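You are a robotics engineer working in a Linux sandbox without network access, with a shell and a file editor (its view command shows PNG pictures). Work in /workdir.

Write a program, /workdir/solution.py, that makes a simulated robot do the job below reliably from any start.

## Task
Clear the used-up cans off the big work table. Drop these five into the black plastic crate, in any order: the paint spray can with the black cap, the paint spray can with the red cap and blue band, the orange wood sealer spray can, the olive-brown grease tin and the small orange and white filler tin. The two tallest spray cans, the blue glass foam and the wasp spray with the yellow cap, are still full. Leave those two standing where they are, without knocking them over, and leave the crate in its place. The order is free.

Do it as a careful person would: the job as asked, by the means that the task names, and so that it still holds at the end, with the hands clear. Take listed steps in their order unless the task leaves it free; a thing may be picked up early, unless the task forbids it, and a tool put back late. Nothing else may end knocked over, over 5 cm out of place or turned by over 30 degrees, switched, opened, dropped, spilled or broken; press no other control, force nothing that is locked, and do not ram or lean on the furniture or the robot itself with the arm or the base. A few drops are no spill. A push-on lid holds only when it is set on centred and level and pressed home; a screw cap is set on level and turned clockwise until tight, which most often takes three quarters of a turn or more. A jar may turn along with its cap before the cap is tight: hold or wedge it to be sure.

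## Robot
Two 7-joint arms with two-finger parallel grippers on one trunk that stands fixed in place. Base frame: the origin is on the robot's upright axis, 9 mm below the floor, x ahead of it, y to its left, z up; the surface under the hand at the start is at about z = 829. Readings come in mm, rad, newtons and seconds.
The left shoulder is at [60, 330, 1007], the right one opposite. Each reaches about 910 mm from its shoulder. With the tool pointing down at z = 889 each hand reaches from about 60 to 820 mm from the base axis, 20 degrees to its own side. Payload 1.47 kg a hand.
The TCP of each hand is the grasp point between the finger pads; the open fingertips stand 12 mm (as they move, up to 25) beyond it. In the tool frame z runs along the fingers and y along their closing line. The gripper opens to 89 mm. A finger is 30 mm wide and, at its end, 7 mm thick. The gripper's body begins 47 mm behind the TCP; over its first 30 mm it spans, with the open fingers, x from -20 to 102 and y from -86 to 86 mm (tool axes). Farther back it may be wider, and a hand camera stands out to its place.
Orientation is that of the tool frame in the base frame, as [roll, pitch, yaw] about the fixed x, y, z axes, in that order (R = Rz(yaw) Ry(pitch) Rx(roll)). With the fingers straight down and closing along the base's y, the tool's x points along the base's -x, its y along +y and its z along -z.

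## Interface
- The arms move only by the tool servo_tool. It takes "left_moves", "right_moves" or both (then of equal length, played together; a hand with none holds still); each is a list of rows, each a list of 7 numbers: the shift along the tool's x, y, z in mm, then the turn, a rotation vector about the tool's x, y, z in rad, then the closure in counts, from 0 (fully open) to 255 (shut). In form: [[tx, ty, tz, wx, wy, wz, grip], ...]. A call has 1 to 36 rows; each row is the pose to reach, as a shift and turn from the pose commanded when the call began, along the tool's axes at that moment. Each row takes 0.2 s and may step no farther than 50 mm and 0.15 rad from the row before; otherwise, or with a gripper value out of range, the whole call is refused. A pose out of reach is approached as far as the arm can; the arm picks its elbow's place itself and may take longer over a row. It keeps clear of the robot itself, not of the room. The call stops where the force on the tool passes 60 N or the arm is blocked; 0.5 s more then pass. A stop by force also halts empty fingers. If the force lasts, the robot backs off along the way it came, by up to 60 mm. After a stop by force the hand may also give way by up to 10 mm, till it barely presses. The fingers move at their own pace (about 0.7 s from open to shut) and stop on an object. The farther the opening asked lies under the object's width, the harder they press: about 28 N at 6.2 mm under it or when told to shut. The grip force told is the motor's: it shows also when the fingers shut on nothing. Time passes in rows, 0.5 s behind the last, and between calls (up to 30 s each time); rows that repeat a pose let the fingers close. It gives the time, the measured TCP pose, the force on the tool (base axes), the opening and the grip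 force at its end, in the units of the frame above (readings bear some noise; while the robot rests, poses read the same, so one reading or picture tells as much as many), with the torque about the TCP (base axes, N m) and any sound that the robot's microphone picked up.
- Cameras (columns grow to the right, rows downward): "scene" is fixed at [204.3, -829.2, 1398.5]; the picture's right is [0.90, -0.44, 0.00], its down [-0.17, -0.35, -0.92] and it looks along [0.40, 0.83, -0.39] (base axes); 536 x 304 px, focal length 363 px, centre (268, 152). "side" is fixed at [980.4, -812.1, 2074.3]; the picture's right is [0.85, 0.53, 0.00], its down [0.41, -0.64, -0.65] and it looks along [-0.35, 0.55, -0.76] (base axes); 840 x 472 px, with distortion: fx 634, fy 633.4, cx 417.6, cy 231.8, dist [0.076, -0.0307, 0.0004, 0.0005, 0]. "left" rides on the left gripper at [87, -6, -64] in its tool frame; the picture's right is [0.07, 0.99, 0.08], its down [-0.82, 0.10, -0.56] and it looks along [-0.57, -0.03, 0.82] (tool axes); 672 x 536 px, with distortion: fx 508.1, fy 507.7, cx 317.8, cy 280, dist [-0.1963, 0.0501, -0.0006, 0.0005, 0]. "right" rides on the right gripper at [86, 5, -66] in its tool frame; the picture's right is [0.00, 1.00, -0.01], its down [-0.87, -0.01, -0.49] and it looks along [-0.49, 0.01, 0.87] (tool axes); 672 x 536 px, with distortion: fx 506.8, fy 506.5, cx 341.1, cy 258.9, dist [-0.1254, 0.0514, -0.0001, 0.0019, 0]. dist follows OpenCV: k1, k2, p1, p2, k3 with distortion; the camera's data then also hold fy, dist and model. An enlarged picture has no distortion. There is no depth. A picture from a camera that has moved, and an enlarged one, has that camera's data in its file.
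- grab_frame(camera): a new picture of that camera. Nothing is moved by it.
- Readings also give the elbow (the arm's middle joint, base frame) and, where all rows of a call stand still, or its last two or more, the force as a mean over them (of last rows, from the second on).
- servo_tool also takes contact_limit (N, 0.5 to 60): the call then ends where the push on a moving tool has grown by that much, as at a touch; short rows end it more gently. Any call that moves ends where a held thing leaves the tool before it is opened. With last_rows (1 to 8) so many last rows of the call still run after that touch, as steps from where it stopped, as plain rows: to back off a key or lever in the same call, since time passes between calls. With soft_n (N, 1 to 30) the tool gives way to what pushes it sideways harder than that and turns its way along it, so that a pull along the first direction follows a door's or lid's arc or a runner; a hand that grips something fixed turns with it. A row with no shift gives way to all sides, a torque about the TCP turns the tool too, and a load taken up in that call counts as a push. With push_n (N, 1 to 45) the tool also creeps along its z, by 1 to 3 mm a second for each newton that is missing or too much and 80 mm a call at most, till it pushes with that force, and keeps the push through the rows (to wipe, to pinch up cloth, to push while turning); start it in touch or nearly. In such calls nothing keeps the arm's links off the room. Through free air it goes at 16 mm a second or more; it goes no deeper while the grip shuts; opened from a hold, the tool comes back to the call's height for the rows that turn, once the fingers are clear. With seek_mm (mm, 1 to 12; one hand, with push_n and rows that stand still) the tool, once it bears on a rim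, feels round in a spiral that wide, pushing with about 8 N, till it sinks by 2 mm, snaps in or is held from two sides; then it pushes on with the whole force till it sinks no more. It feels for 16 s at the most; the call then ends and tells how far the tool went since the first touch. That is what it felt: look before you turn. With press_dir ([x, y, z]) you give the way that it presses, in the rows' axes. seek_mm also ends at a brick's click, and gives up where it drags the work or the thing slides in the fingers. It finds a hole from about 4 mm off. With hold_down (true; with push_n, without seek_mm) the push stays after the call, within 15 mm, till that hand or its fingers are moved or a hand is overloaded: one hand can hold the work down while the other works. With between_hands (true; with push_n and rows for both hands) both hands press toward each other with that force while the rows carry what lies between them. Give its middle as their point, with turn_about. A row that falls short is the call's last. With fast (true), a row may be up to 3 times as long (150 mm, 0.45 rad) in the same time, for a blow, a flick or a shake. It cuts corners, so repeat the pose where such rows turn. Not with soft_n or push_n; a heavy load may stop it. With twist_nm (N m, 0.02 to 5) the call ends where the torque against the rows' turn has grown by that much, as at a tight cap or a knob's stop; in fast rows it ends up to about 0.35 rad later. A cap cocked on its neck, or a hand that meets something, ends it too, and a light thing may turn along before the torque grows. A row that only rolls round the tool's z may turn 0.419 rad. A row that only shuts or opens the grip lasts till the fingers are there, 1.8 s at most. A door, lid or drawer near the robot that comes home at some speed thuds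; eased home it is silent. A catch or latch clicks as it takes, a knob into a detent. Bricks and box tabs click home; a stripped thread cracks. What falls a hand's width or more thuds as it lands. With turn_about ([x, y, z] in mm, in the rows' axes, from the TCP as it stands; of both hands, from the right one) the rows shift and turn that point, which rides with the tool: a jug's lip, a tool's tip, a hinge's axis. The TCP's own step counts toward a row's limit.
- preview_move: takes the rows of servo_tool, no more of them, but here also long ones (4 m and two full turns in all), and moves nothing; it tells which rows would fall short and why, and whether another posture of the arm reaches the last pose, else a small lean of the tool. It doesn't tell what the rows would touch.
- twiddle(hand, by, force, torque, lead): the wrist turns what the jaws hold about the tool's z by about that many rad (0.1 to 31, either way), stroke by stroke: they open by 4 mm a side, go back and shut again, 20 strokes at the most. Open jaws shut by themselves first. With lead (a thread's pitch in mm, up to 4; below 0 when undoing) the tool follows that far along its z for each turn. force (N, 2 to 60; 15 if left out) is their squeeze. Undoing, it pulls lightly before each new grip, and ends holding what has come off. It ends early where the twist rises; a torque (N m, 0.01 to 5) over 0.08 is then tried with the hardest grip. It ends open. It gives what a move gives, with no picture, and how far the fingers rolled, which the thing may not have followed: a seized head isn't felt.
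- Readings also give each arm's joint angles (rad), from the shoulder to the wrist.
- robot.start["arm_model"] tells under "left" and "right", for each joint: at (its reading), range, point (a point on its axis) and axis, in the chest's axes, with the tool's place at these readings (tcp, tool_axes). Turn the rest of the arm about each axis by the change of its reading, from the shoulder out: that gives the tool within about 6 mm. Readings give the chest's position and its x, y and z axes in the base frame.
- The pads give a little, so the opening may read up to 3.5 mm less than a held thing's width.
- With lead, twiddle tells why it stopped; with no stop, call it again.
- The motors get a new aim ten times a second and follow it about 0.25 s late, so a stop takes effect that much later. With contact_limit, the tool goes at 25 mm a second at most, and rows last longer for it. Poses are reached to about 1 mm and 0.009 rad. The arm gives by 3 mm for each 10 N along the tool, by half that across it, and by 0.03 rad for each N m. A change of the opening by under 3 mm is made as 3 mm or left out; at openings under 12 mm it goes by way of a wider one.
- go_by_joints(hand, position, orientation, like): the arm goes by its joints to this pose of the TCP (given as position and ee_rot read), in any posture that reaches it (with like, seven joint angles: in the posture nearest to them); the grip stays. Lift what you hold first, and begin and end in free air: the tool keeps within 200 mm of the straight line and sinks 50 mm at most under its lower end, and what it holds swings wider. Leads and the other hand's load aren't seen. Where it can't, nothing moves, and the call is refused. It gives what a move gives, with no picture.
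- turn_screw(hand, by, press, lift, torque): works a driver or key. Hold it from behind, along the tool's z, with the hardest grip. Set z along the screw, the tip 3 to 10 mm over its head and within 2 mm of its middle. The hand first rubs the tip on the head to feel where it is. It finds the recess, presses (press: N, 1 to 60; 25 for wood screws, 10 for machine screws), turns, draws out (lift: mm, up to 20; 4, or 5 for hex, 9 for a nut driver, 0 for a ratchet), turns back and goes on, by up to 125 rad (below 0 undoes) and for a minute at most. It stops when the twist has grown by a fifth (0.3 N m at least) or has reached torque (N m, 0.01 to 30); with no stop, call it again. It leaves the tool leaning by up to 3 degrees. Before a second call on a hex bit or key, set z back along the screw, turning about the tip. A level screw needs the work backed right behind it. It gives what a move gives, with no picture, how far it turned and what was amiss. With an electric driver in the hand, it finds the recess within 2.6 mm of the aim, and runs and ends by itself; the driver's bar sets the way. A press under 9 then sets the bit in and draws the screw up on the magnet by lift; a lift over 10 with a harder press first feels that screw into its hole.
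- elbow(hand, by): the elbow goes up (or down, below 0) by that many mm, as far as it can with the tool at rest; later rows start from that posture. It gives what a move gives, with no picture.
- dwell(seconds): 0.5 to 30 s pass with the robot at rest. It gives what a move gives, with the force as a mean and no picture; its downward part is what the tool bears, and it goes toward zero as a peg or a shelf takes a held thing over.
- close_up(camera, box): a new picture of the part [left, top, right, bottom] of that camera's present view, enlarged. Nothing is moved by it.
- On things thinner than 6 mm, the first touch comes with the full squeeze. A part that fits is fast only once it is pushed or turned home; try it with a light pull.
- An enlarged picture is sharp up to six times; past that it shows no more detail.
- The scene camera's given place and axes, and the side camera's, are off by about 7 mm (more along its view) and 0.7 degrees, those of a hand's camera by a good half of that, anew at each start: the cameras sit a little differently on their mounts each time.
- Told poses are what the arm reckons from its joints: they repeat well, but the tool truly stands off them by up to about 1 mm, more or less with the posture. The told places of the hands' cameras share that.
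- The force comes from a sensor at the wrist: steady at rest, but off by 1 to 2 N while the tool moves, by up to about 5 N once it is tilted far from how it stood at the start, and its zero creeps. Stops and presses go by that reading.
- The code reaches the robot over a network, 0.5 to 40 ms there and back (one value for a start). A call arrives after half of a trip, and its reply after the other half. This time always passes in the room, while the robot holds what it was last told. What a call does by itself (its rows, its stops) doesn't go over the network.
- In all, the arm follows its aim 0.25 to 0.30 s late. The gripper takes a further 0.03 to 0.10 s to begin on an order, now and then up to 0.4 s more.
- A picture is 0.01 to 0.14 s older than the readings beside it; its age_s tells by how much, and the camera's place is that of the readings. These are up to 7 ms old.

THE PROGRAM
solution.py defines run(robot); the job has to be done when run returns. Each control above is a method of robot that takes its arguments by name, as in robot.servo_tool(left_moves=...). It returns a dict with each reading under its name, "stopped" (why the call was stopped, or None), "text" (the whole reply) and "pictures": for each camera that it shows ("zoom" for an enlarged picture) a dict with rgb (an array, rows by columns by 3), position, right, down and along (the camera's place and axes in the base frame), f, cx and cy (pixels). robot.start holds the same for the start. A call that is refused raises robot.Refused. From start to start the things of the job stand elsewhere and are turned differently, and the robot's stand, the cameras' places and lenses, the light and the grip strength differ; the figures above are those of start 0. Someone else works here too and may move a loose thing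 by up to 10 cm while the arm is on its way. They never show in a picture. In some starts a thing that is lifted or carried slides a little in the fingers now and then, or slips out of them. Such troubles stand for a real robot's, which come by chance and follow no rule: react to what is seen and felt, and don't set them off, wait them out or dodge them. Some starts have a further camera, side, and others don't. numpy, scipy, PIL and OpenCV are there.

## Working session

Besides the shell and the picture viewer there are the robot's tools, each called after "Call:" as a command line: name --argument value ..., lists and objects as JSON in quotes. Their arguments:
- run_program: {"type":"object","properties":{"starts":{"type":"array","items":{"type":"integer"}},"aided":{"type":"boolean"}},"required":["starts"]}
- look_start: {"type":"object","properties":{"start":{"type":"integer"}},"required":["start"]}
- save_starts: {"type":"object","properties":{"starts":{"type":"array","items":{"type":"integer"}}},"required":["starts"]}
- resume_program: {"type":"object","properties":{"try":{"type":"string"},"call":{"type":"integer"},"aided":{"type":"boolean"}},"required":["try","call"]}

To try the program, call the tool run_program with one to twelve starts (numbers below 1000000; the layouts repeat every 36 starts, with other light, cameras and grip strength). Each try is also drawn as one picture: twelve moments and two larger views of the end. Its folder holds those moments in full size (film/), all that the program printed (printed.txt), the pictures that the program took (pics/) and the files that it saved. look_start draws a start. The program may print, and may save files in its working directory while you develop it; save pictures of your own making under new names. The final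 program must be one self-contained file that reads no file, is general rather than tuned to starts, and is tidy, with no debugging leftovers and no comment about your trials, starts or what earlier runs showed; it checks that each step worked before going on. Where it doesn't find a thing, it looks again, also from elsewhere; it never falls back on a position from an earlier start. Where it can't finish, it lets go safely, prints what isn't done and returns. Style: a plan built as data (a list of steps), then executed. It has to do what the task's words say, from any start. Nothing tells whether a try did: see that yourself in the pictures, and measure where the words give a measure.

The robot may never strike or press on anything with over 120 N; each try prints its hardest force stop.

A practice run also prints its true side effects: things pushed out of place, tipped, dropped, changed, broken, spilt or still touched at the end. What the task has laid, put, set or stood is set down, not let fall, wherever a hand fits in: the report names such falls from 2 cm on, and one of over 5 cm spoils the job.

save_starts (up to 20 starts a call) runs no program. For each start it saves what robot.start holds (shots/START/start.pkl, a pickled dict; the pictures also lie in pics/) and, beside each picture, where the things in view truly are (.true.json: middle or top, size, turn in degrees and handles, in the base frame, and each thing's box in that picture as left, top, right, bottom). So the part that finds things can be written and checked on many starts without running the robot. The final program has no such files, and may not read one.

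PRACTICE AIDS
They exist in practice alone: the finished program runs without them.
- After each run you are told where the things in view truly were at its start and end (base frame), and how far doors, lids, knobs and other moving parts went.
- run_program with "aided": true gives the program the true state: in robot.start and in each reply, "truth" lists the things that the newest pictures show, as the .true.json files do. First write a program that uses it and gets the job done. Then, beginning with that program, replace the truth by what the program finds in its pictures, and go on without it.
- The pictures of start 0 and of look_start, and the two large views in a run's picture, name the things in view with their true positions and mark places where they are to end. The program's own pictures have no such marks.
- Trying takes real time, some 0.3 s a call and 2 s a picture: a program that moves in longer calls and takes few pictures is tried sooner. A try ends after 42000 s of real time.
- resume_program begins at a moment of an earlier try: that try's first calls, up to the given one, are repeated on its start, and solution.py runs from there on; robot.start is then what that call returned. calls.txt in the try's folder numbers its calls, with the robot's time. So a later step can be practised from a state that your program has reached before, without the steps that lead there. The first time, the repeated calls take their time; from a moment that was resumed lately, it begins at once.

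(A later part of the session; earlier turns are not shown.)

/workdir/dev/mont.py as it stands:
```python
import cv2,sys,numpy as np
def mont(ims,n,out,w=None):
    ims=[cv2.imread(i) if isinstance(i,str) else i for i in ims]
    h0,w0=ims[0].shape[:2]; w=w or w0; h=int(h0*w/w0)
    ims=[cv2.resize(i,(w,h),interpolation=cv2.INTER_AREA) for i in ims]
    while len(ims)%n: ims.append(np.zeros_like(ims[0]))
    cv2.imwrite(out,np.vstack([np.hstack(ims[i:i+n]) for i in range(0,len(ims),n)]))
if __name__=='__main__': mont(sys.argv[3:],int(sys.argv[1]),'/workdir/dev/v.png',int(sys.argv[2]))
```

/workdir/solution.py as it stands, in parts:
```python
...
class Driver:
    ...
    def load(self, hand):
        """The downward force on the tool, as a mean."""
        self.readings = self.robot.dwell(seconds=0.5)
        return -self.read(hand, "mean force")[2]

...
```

```bash
cd /workdir; python3 - <<'E'
import json,glob
for s in (0,3):
  f=sorted(glob.glob(f'shots/{s}/**/*.true.json',recursive=True))
  d=json.load(open(f[-1])); L=[v for v in d.values() if isinstance(v,list)][0]
  for t in L:
    if any(k in t['name'] for k in(' can',' tin','crate')): print(t['name'],t['size'],t['foot_top_z'])
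E
grep -n -A32 "def release\|def landing" runs/005_start3/solution.py | head -70; cat runs/005_start3/printed.txt | head -20; tail -32 runs/006_start3/solution.py; echo ----; tail -22 runs/008_start1/solution.py
```

```text
black paint can [62.0, 62.0, 165.0] [829.0, 993.0]
scrap crate [384.0, 288.0, 163.0] [829.0, 992.0]
red paint can [62.0, 62.0, 184.0] [829.0, 1012.0]
wood sealer can [62.0, 62.0, 179.0] [829.0, 1008.0]
grease tin [56.0, 56.0, 150.0] [829.0, 979.0]
filler tin [62.0, 62.0, 130.0] [829.0, 959.0]
glass foam can [62.0, 62.0, 241.0] [829.0, 1070.0]
wasp spray can [62.0, 62.0, 237.0] [829.0, 1065.0]
spray can cap [62.0, 62.0, 46.0] [1040.0, 1086.0]
spray can cap [62.0, 62.0, 46.0] [977.0, 1023.0]
spray can cap [62.0, 62.0, 46.0] [982.0, 1028.0]
spray can cap [62.0, 62.0, 46.0] [1035.0, 1081.0]
spray can cap [62.0, 62.0, 46.0] [963.0, 1009.0]
black paint can [63.0, 63.0, 170.0] [817.0, 987.0]
scrap crate [388.0, 291.0, 165.0] [817.0, 982.0]
red paint can [63.0, 63.0, 189.0] [817.0, 1007.0]
wood sealer can [63.0, 63.0, 185.0] [817.0, 1002.0]
grease tin [56.0, 56.0, 150.0] [817.0, 967.0]
filler tin [62.0, 62.0, 130.0] [817.0, 947.0]
glass foam can [63.0, 63.0, 249.0] [817.0, 1066.0]
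wasp spray can [63.0, 63.0, 244.0] [817.0, 1061.0]
spray can cap [64.0, 63.0, 48.0] [1035.0, 1082.0]
spray can cap [64.0, 63.0, 48.0] [1030.0, 1078.0]
spray can cap [64.0, 63.0, 48.0] [955.0, 1003.0]
spray can cap [64.0, 63.0, 48.0] [970.0, 1018.0]
430:    def release_poses(self, hold):
431-        """Tool poses that let the can go inside the crate, with their costs."""
432-        crate, can = self.world.crate, hold.can
433-        room = crate.half - crate.WALL - can.radius - 12
434-        grid = np.array(list(itertools.product(*(np.linspace(-r, r, int(r / 9) + 1) for r in room))))
435-        spots = crate.foot + grid @ crate.axes
436-        spots[:, 2] = crate.floor
437-        spots = spots[norm((spots - self.arm.shoulder)[:, :2]) < WRIST_REACH + 270]
438-        elbow_room = self.world.distance(spots + 35 * UP, can.name) - can.radius
439-        index, swing, lean = (a.ravel() for a in np.meshgrid(
440-            np.arange(len(spots)), deg([-30, -15, 0, 15, 30]), deg([0, 7, -7, 28, -28, -45])))
441-        axes = tool_axes(heading(spots[index] - self.arm.shoulder) + swing, hold.tilt - lean)
442-        positions = spots[index] + np.abs(np.sin(lean))[:, None] * can.radius * UP - axes @ can.foot
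443-        cost = (np.interp(np.abs(lean), deg([0, 7, 28, 45]), [0, 0.8, 8, 10]) + 0.5 * np.abs(swing)
444-                + np.interp(elbow_room[index], [0, 8, 25], [15, 2, 0])
445-                - 0.004 * norm(spots[index] - self.arm.shoulder * [1, 0, 1]) + 3)
446-        spheres = np.concatenate([HAND_SPHERES, hold.spheres(), [(*WRIST, 50)]])
447-        poses = []
448-        for fall in (0, 15, 30, 45, 70, 100, 140):
449-            raised = positions + fall * UP
450-            i = np.flatnonzero(norm(raised + axes @ WRIST - self.arm.shoulder) < WRIST_REACH)
451-            gaps = self.clearance(Path(raised[i, None], axes[i, None]), spheres, can.name)
452-            total = cost[i] + fall * (0.08 if can.cap else 0.04)
453-            poses.append((total + tightness(gaps), total, raised[i], axes[i]))
454-        rank, cost, positions, axes = (np.concatenate(part) for part in zip(*poses))
455-        order = np.argsort(rank)[:np.isfinite(rank).sum()]
456-        return rank[order], cost[order], positions[order], axes[order]
457-
458-    def delivery(self, hold, pose, joints):
459-        """The best route from a grip on the can into the crate and out again, or None."""
460-        rank, extra, positions, axes = self.release_poses(hold)
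461-        spheres = np.concatenate([HAND_SPHERES, hold.spheres()])
462-        hanging = norm(hold.can.foot) + 35
red pa r dq 0.01 wt 4.4 [(-1, 1, 62.8), (-5, 7, 62.8), (-6, 7, 62.8)] fall -1 -> tilt 0 d 3
black  r dq 0.01 wt 4.6 [(-1, 0, 62.8), (-7, 1, 62.8), (-7, 1, 62.8)] fall 63 -> tilt 0 d 2
wood s r dq 0.04 wt 3.4 [(0, 0, 63.2), (1, 0, 63.2), (1, 0, 63.2)] fall 46 -> tilt 0 d 2
filler l dq 0.03 wt 4.9 [(-1, 0, 62.0), (-2, 0, 62.0), (-2, 1, 62.0)] fall 69 -> tilt 0 d 3
grease r dq 0.02 wt 4.6 [(0, 0, 55.2), (-1, 0, 55.2), (0, 0, 55.2)] fall 139 -> tilt 0 d 2
    def rel(s,h,poses):
        p0,R0=s.pose(h)
        return [[*map(float,R0.T@(p-p0)),*map(float,Rot.from_matrix(R0.T@R).as_rotvec()),s.grip[h]] for p,R in poses]
    def move(s,h,way,step=40,turn=.12,**kw):
        poses=s.rows(h,way,step,turn)
        for i in range(0,len(poses),20):
            s.last=s.r.servo_tool(**{h+'_moves':s.rel(h,poses[i:i+20])},**kw)
            if s.last['stopped']: break
        s.say(h,way[-1][0]); return s.last
    def say(s,h,p):
        L=s.last
        print(h,'t',L['time_s'],'aim',np.round(p),'err',np.round(s.pose(h)[0]-p,1),'q',L[h+'_joint angles'],'F',L[h+'_ft_force'],'gap',L[h+'_finger_gap'],L[h+'_finger_force'],L['stopped'],list(L['pictures']))
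    def setgrip(s,h,g):
        s.grip[h]=g; s.last=s.r.servo_tool(**{h+'_moves':[[0]*6+[g]]}); s.say(h,s.pose(h)[0]); return s.last
    def joints(s,h,p,R,like=None):
        kw={} if like is None else {'like':[float(v) for v in like]}
        s.last=s.r.go_by_joints(hand=h,position=[float(v) for v in p],orientation=[float(v) for v in Rot.from_matrix(R).as_euler('xyz')],**kw)
        s.say(h,p); return s.last

D=np.radians
def run(robot):
    b=Bot(robot); b.grip['right']=255
    b.move('left',[([720,40,1170],tool_axes(D(-62),D(88)))])
    def shot(tag):
        r=robot.grab_frame(camera='left')
        print(tag,b.last['right_ft_force'],[(t['name'][:3],t['centre'],t['tilt']) for t in r['truth'] if t['centre'][0]>800 and t['name'][:3] in('red','spr')])
    shot('lowered')
    b.setgrip('right',0); shot('open')
    p,R=b.pose('right')
    for k in (15,30,45):
        b.move('right',[(p-k*R[:,2],R)]); shot(k)
    b.move('right',[(p-45*R[:,2]+[0,0,100],R)]); shot('up')
----
            s.last=s.r.servo_tool(**{h+'_moves':s.rel(h,poses[i:i+20])},**kw)
            if s.last['stopped']: break
        s.say(h,way[-1][0]); return s.last
    def say(s,h,p):
        L=s.last
        print(h,'t',L['time_s'],'aim',np.round(p),'err',np.round(s.pose(h)[0]-p,1),'q',L[h+'_joint angles'],'F',L[h+'_ft_force'],'gap',L[h+'_finger_gap'],L[h+'_finger_force'],L['stopped'],list(L['pictures']))
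    def setgrip(s,h,g):
        s.grip[h]=g; s.last=s.r.servo_tool(**{h+'_moves':[[0]*6+[g]]}); s.say(h,s.pose(h)[0]); return s.last
    def joints(s,h,p,R,like=None):
        kw={} if like is None else {'like':[float(v) for v in like]}
        s.last=s.r.go_by_joints(hand=h,position=[float(v) for v in p],orientation=[float(v) for v in Rot.from_matrix(R).as_euler('xyz')],**kw)
        s.say(h,p); return s.last

D=np.radians
def run(robot):
    b=Bot(robot); out=[]; print(robot.start['text'][:420])
    r=robot.grab_frame(camera='side'); out.append((b.q('left'),r['pictures']['side']))
    b.move('right',[([520,130,1380],tool_axes(D(60),D(45)))])
    r=robot.grab_frame(camera='right'); out.append((b.q('left'),r['pictures']['right']))
    b.move('right',[([560,-130,1200],tool_axes(D(80),D(100)))])
    r=robot.grab_frame(camera='right'); out.append((b.q('left'),r['pictures']['right']))
    pickle.dump(out,open('arm.pkl','wb'))
```

```bash
cd /workdir/dev; ls ../runs/005_start1/film; python3 - <<'E'
import cv2,glob
from mont import mont
out=[]
for s in range(4):
    f=sorted(glob.glob(f'../runs/005_start{s}/film/*.png')); out.append(cv2.imread(f[-1]))
mont(out,2,'v.png',800)
E
```

```text
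00_0s.png
01_6s.png
02_6s.png
03_20s.png
04_20s.png
05_26s.png
06_26s.png
07_35s.png
08_35s.png
09_42s.png
10_42s.png
11_42s.png
```

View /workdir/dev/v.png

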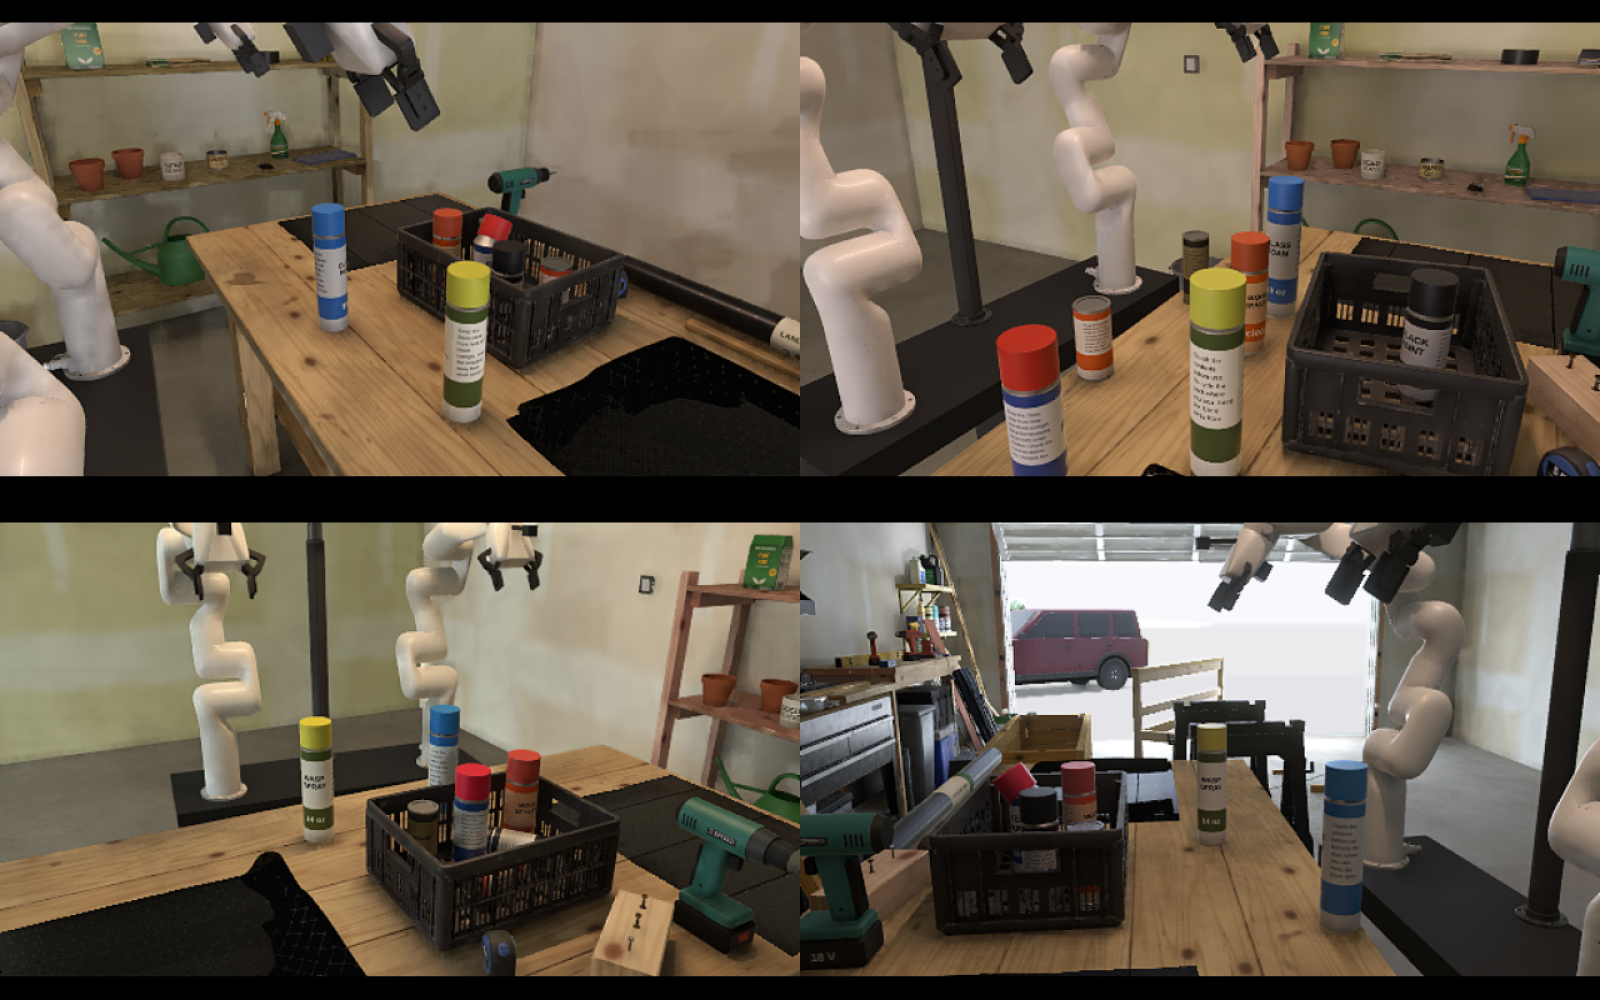

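```bash
cd /workdir/runs; cat 005_start0/printed.txt 005_start2/printed.txt | cut -c1-170; for r in 006_start3 007_start3; do echo == $r; cut -c1-330 $r/printed.txt; ls $r/pics | grep png; done; tail -9 007_start3/solution.py; sed -n 458,500p 005_start3/solution.py; cd ../dev; python3 - <<'E'
import cv2,glob
from mont import mont
f=sorted(glob.glob('../runs/006_start3/pics/*left.png'))[-6:]+sorted(glob.glob('../runs/007_start3/pics/*.png'))[-6:]
out=[]
for x in f:
    im=cv2.resize(cv2.imread(x),(672,536)); cv2.putText(im,x[8:],(5,20),0,.7,(0,255,0),2); out.append(im)
mont(out,4,'v.png',440)
E
```

```text
STOP lift None [ -4.23791923  -5.53681655 -20.11528644]
STOP carry None [ 2.31341254  2.76885251 11.27633887]
red pa l dq 0.08 wt 23.6 [(-3, 2, 60.7), (-14, 2, 60.7), (-15, 2, 60.7)] fall 15 -> tilt 0 d 6
black  l dq 0.03 wt 3.3 [(-5, 1, 60.7), (-4, 1, 60.7), (-5, 1, 60.7)] fall 65 -> tilt 0 d 17
wood s l dq 0.04 wt 4.2 [(0, 1, 61.0), (-5, 7, 61.0), (-5, 7, 61.0)] fall 45 -> tilt 0 d 3
grease l dq 0.01 wt 2.3 [(-1, 0, 55.5), (-4, 7, 55.5), (-4, 8, 55.5)] fall 100 -> tilt 0 d 6
filler r dq 0.01 wt 2.2 [(-1, 0, 61.0), (-5, 7, 61.0), (-5, 7, 61.0)] fall 98 -> tilt 0 d 20
red pa r dq 0.01 wt 2.3 [(0, 0, 64.1), (-5, 7, 64.1), (-6, 7, 64.1)] fall 28 -> tilt 0 d 9
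wood s l dq 0.00 wt 2.1 [(0, 0, 64.1), (-5, 7, 64.1), (-5, 7, 64.1)] fall 14 -> tilt 0 d 91
black  l dq 0.02 wt 1.8 [(0, 0, 64.1), (-4, 7, 64.1), (-5, 7, 64.1)] fall 100 -> tilt 90 d 78
grease r dq 0.02 wt 1.6 [(0, 0, 55.7), (0, 0, 55.7), (0, 0, 55.7)] fall 99 -> tilt 0 d 2
   >>> filler tin back off 153.5 black paint can [829. 120. 815.] [816. 144. 818.] 90
filler l dq 0.04 wt 2.5 [(0, 0, 61.9), (-5, 7, 61.9), (-4, 7, 61.9)] fall 99 -> tilt 90 d 96
== 006_start3
left t 37.2 aim [ 720   40 1170] err [1.1 0.7 0. ] q [0.571, 0.374, -0.449, 1.609, 1.941, 1.023, -1.993] F [-0.6, 0.4, 0.4] gap 88.8 0.1 None []
lowered [-0.6, -0.1, 0.0] [('red', [859.0, -208.0, 926.0], 8), ('spr', [870.0, -208.0, 1013.0], 8)]
right t 39.3 aim [ 858. -209.  966.] err [0. 0. 0.] q [0.597, 0.857, -0.581, 1.403, 0.22, 0.077, 0.293] F [-0.2, -0.1, 1.4] gap 88.8 0.1 None []
open [-0.2, -0.1, 1.4] [('red', [858.0, -208.0, 926.0], 7), ('spr', [868.0, -209.0, 1013.0], 7)]
right t 40.1 aim [ 846. -208.  974.] err [ 0.5 -0.7 -0.8] q [0.632, 0.81, -0.6, 1.47, 0.215, 0.063, 0.293] F [-0.3, -0.1, 0.5] gap 88.8 0.0 None []
15 [-0.3, -0.1, 0.5] [('red', [851.0, -209.0, 925.0], 3), ('spr', [855.0, -210.0, 1012.0], 3)]
right t 41.0 aim [ 834. -206.  983.] err [ 0.1  0.3 -0.8] q [0.677, 0.764, -0.632, 1.534, 0.208, 0.056, 0.297] F [0.7, -0.2, 0.3] gap 88.8 0.0 None []
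30 [0.7, -0.2, 0.3] [('red', [846.0, -208.0, 923.0], 0), ('spr', [846.0, -208.0, 1011.0], 0)]
right t 42.0 aim [ 822. -205.  991.] err [ 0.3 -0.  -0.1] q [0.719, 0.719, -0.661, 1.592, 0.201, 0.051, 0.3] F [0.6, -0.2, 0.2] gap 88.8 0.1 None []
45 [0.6, -0.2, 0.2] [('red', [846.0, -208.0, 923.0], 0), ('spr', [846.0, -208.0, 1011.0], 0)]
right t 43.2 aim [ 822. -205. 1091.] err [-0.5 -0.3 -0.9] q [0.744, 0.606, -0.717, 1.471, 0.154, 0.274, 0.286] F [0.8, -0.1, -0.2] gap 88.8 0.0 None []
up [0.8, -0.1, -0.2] [('red', [846.0, -208.0, 923.0], 0), ('spr', [846.0, -208.0, 1011.0], 0)]
023_left.png
026_left.png
028_left.png
030_left.png
032_left.png
034_left.png
== 007_start3
0 [('red', [847.0, -208.0, 924.0], 0), ('spr', [868.0, -210.0, 1004.0], 33)]
1 [('red', [847.0, -208.0, 923.0], 0), ('spr', [867.0, -211.0, 1004.0], 33)]
2 [('red', [847.0, -208.0, 923.0], 0), ('spr', [867.0, -211.0, 1004.0], 33)]
3 [('red', [847.0, -208.0, 923.0], 0), ('spr', [867.0, -211.0, 1004.0], 33)]
024_right.png
027_right.png
029_right.png
031_right.png
        s.say(h,p); return s.last

D=np.radians
def run(robot):
    def shot(tag):
        r=robot.grab_frame(camera='right')
        print(tag,[(t['name'][:3],t['centre'],t['tilt']) for t in r['truth'] if t['centre'][0]>780 and t['name'][:3] in('red','spr')])
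    for i in range(4):
        shot(i); robot.dwell(seconds=.5)
    def delivery(self, hold, pose, joints):
        """The best route from a grip on the can into the crate and out again, or None."""
        rank, extra, positions, axes = self.release_poses(hold)
        spheres = np.concatenate([HAND_SPHERES, hold.spheres()])
        hanging = norm(hold.can.foot) + 35
        best = None
        for first in range(0, min(len(rank), 4000), 100):
            if best and best.cost < rank[first] + 1.5 + first / 300:
                break
            batch = slice(first, first + 100)
            release = positions[batch], axes[batch]
            backed = release[0] - 45 * release[1][..., 2], release[1]
            for height in (self.world.crate.rim + hanging, self.skyline + hanging):
                lifted = np.tile(np.r_[pose[0][:2], max(height, pose[0][2])], (len(release[0]), 1)), pose[1]
                over = release[0] + np.maximum(height - release[0][:, 2:], 0) * UP, release[1]
                out = backed[0] + np.maximum(self.skyline + 70 - backed[0][:, 2:], 0) * UP, release[1]
                legs = {"lift": Path.between(pose, lifted, 7), "carry": Path.between(lifted, over, 16),
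                        "lower": Path.between(over, release, 7), "back off": Path.between(release, backed, 2),
                        "rise": Path.between(backed, out, 5)}
                legs = {name: self.within_reach(leg) for name, leg in legs.items()}
                loaded, ends = self.try_paths(joints, legs["lift"] + legs["carry"] + legs["lower"],
                                              spheres, hold.can.name)
                empty, _ = self.try_paths(ends, legs["back off"] + legs["rise"], HAND_SPHERES, hold.can.name)
                costs = extra[batch] + np.maximum(loaded, empty)
                i = np.argmin(costs)
                if costs[i] < (best.cost if best else np.inf):
                    best = Route(costs[i], hold, {name: leg[i] for name, leg in legs.items()}, ends[i])
        return best


# ---------------------------------------------------------- driving the robot

OPEN, SHUT = 0, 255
HOME_POSTURE = np.array([0.0, -0.45, 0.0, 1.6, 0.0, 1.5, 0.0])


class StepFailed(Exception):
    """A step did not have the effect that it should have."""


def other(hand):
    return "left" if hand == "right" else "right"
```

View /workdir/dev/v.png

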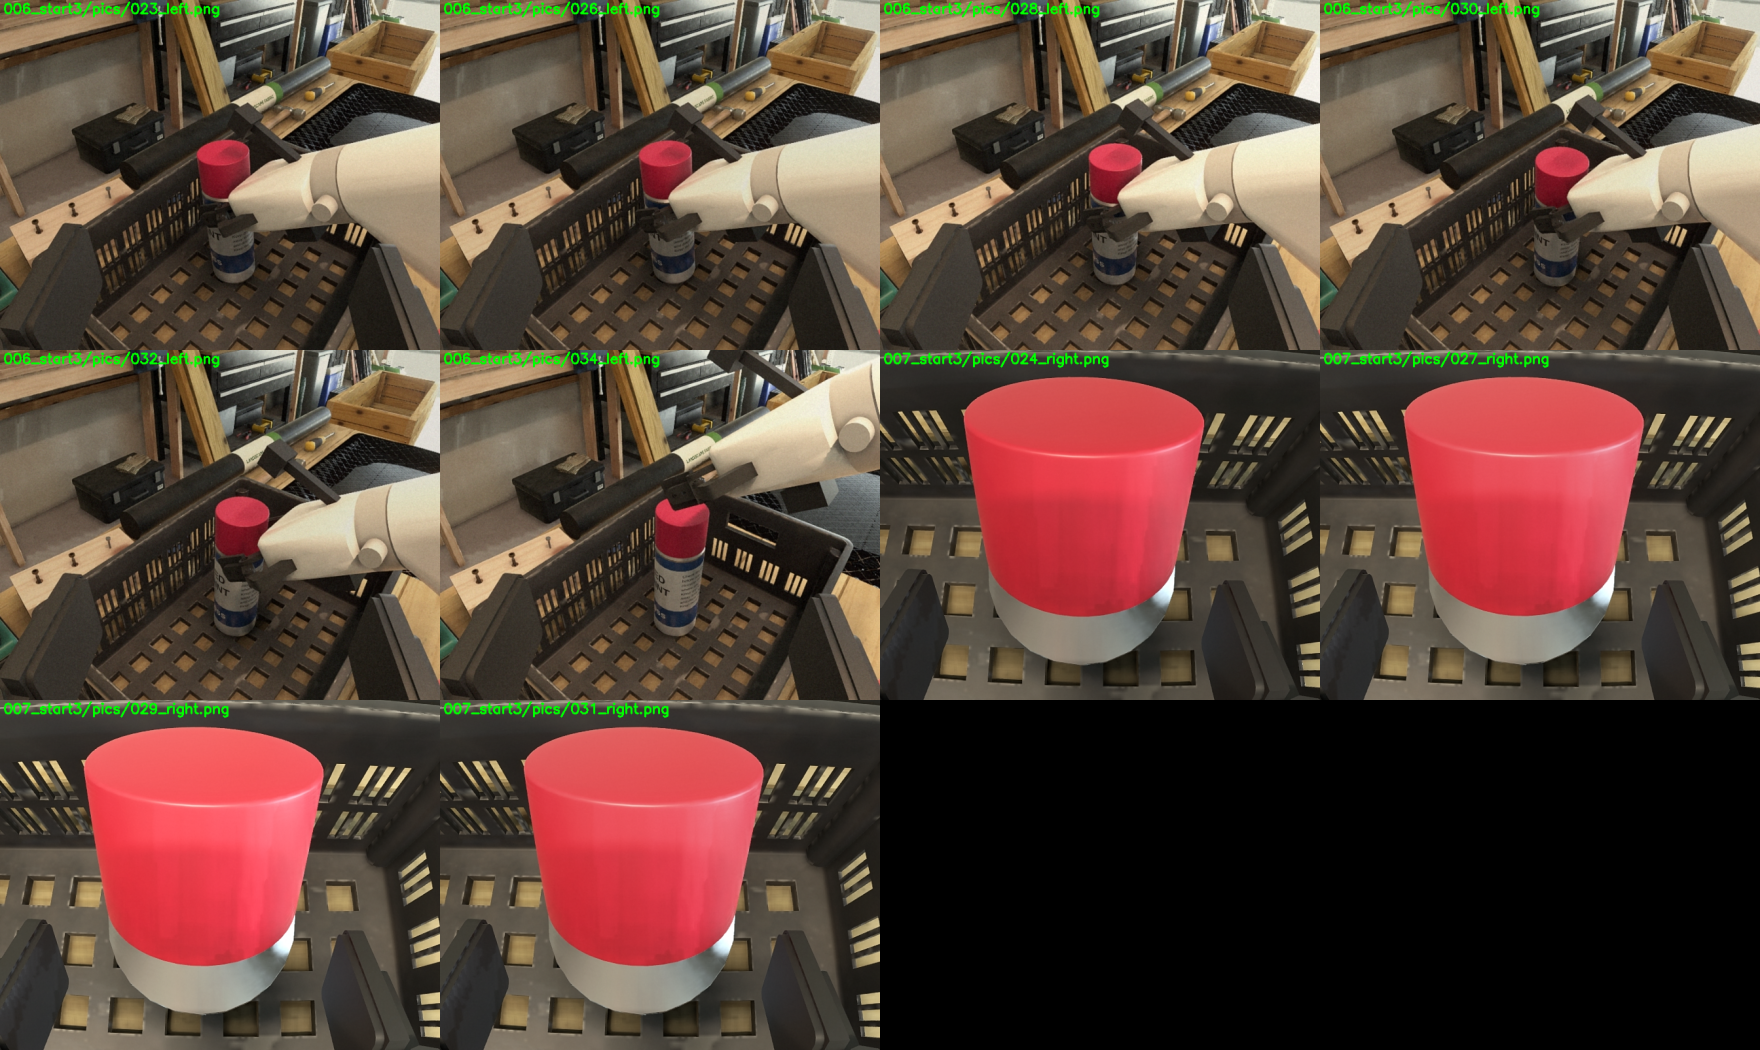

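```bash
cd /workdir; cp -r src src_lying_bak; cat dev/tp.py dev/common.py; ls shots | sort -n | tr '\n' ' '
```

```text
import os; os.environ['OMP_NUM_THREADS']='1'
import sol as S, sys, time
from sol import *
from common import *
for s in map(int,sys.argv[1:]):
    d,T=load(s); w=true_world(S,T); dr=Driver(type('R',(),{'start':d})); dr.readings=dict(d)
    for h in HANDS:
        dr.readings.update({h+'_position':[380,440*HANDS[h],1400],h+'_ee_rot':Rotation.from_matrix(tool_axes(deg(-50*HANDS[h]),deg(65))).as_euler('xyz')})
        q=HOME_POSTURE
        for _ in range(20): q,e=dr.arms[h].step_toward(q,*dr.pose(h))
        dr.readings[h+'_joint angles']=q
    print('start',s,w.crate.foot[:2],end=': ')
    while w.left_over():
        t=time.time(); opts=[]
        for h in HANDS:
            P=Planner(w,dr.arms[h],dr.obstacles(h))
            for n in w.left_over():
                r=P.picks(w.cans[n],dr.pose(h),dr.joints(h))
                if r: opts.append((r[0].cost+(0 if KINDS[n].cap else 2),h,n,r[0],P))
        opts.sort(key=lambda o:o[0]); t1=time.time()-t
        if not opts: print('   NO PICK',w.left_over()); break
        n=opts[0][2]; res=[]
        for c,h,n2,r,P in opts:
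            if n2==n:
                dl=P.delivery(r.hold,r.legs['approach'].end,r.joints)
                if dl: res.append((r.cost+dl.cost,h,r,dl))
        if not res: print('   NO DELIVERY',n); break
        c,h,r,dl=min(res,key=lambda x:x[0]); can=r.hold.can_at(*dl.legs['lower'].end)
        if can.upright: new=replace(can,foot=np.r_[can.foot[:2],w.crate.floor])
        else: ax=level(heading(can.axis)); new=replace(can,axis=ax,foot=np.r_[can.middle[:2],w.crate.floor+can.radius]-ax*can.height/2)
        gap=w.distance(np.linspace(new.foot+20*new.axis,new.top-20*new.axis,7),n).min()-can.radius
        print(f'{n[:3]} {h[0]} {r.cost:.1f}/{dl.cost:.1f} f{can.middle[2]-new.middle[2]:.0f}{"U" if can.upright else ""} g{gap:.0f} t{time.time()-t:.0f}',end=' | ',flush=True)
        w.cans[n]=new
    print(); pickle.dump(w,open(f'/tmp/w{s}.pkl','wb'))
import pickle, json, numpy as np
def load(s):
    d=pickle.load(open(f'/workdir/shots/{s}/start.pkl','rb'))
    d.update(d['pictures']); T={}
    caps=[]
    import glob
    for f in sorted(glob.glob(f'/workdir/shots/{s}/pics/*.true.json')):
        for t in json.load(open(f))['things']:
            if t['name']=='spray can cap': caps.append(t)
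            else: T[t['name']]=t
    for n,t in T.items():
        t['top']=t['foot_top_z'][1]
        for c in caps:
            if np.hypot(c['centre'][0]-t['centre'][0],c['centre'][1]-t['centre'][1])<5: t['top']=c['foot_top_z'][1]; t['cap']=c
    return d,T

def true_world(S,T):
    z=T['scrap crate']['foot_top_z'][0]; c=T['scrap crate']
    w=S.World(z,S.Crate(np.array([*c['centre'][:2],z]),np.radians(c['yaw']),c['size'][0]/400))
    sc=T['glass foam can']['size'][2]/254.5
    for n in S.KINDS:
        w.cans[n]=S.Can(n,np.array([*T[n]['centre'][:2],z]),S.UP,sc if S.KINDS[n].cap else 1.)
    return w
0 1 2 3 4 5 6 7 8 9 10 11 12 13 14 15 16 17 18 19 20 21 22 23 24 25 
```

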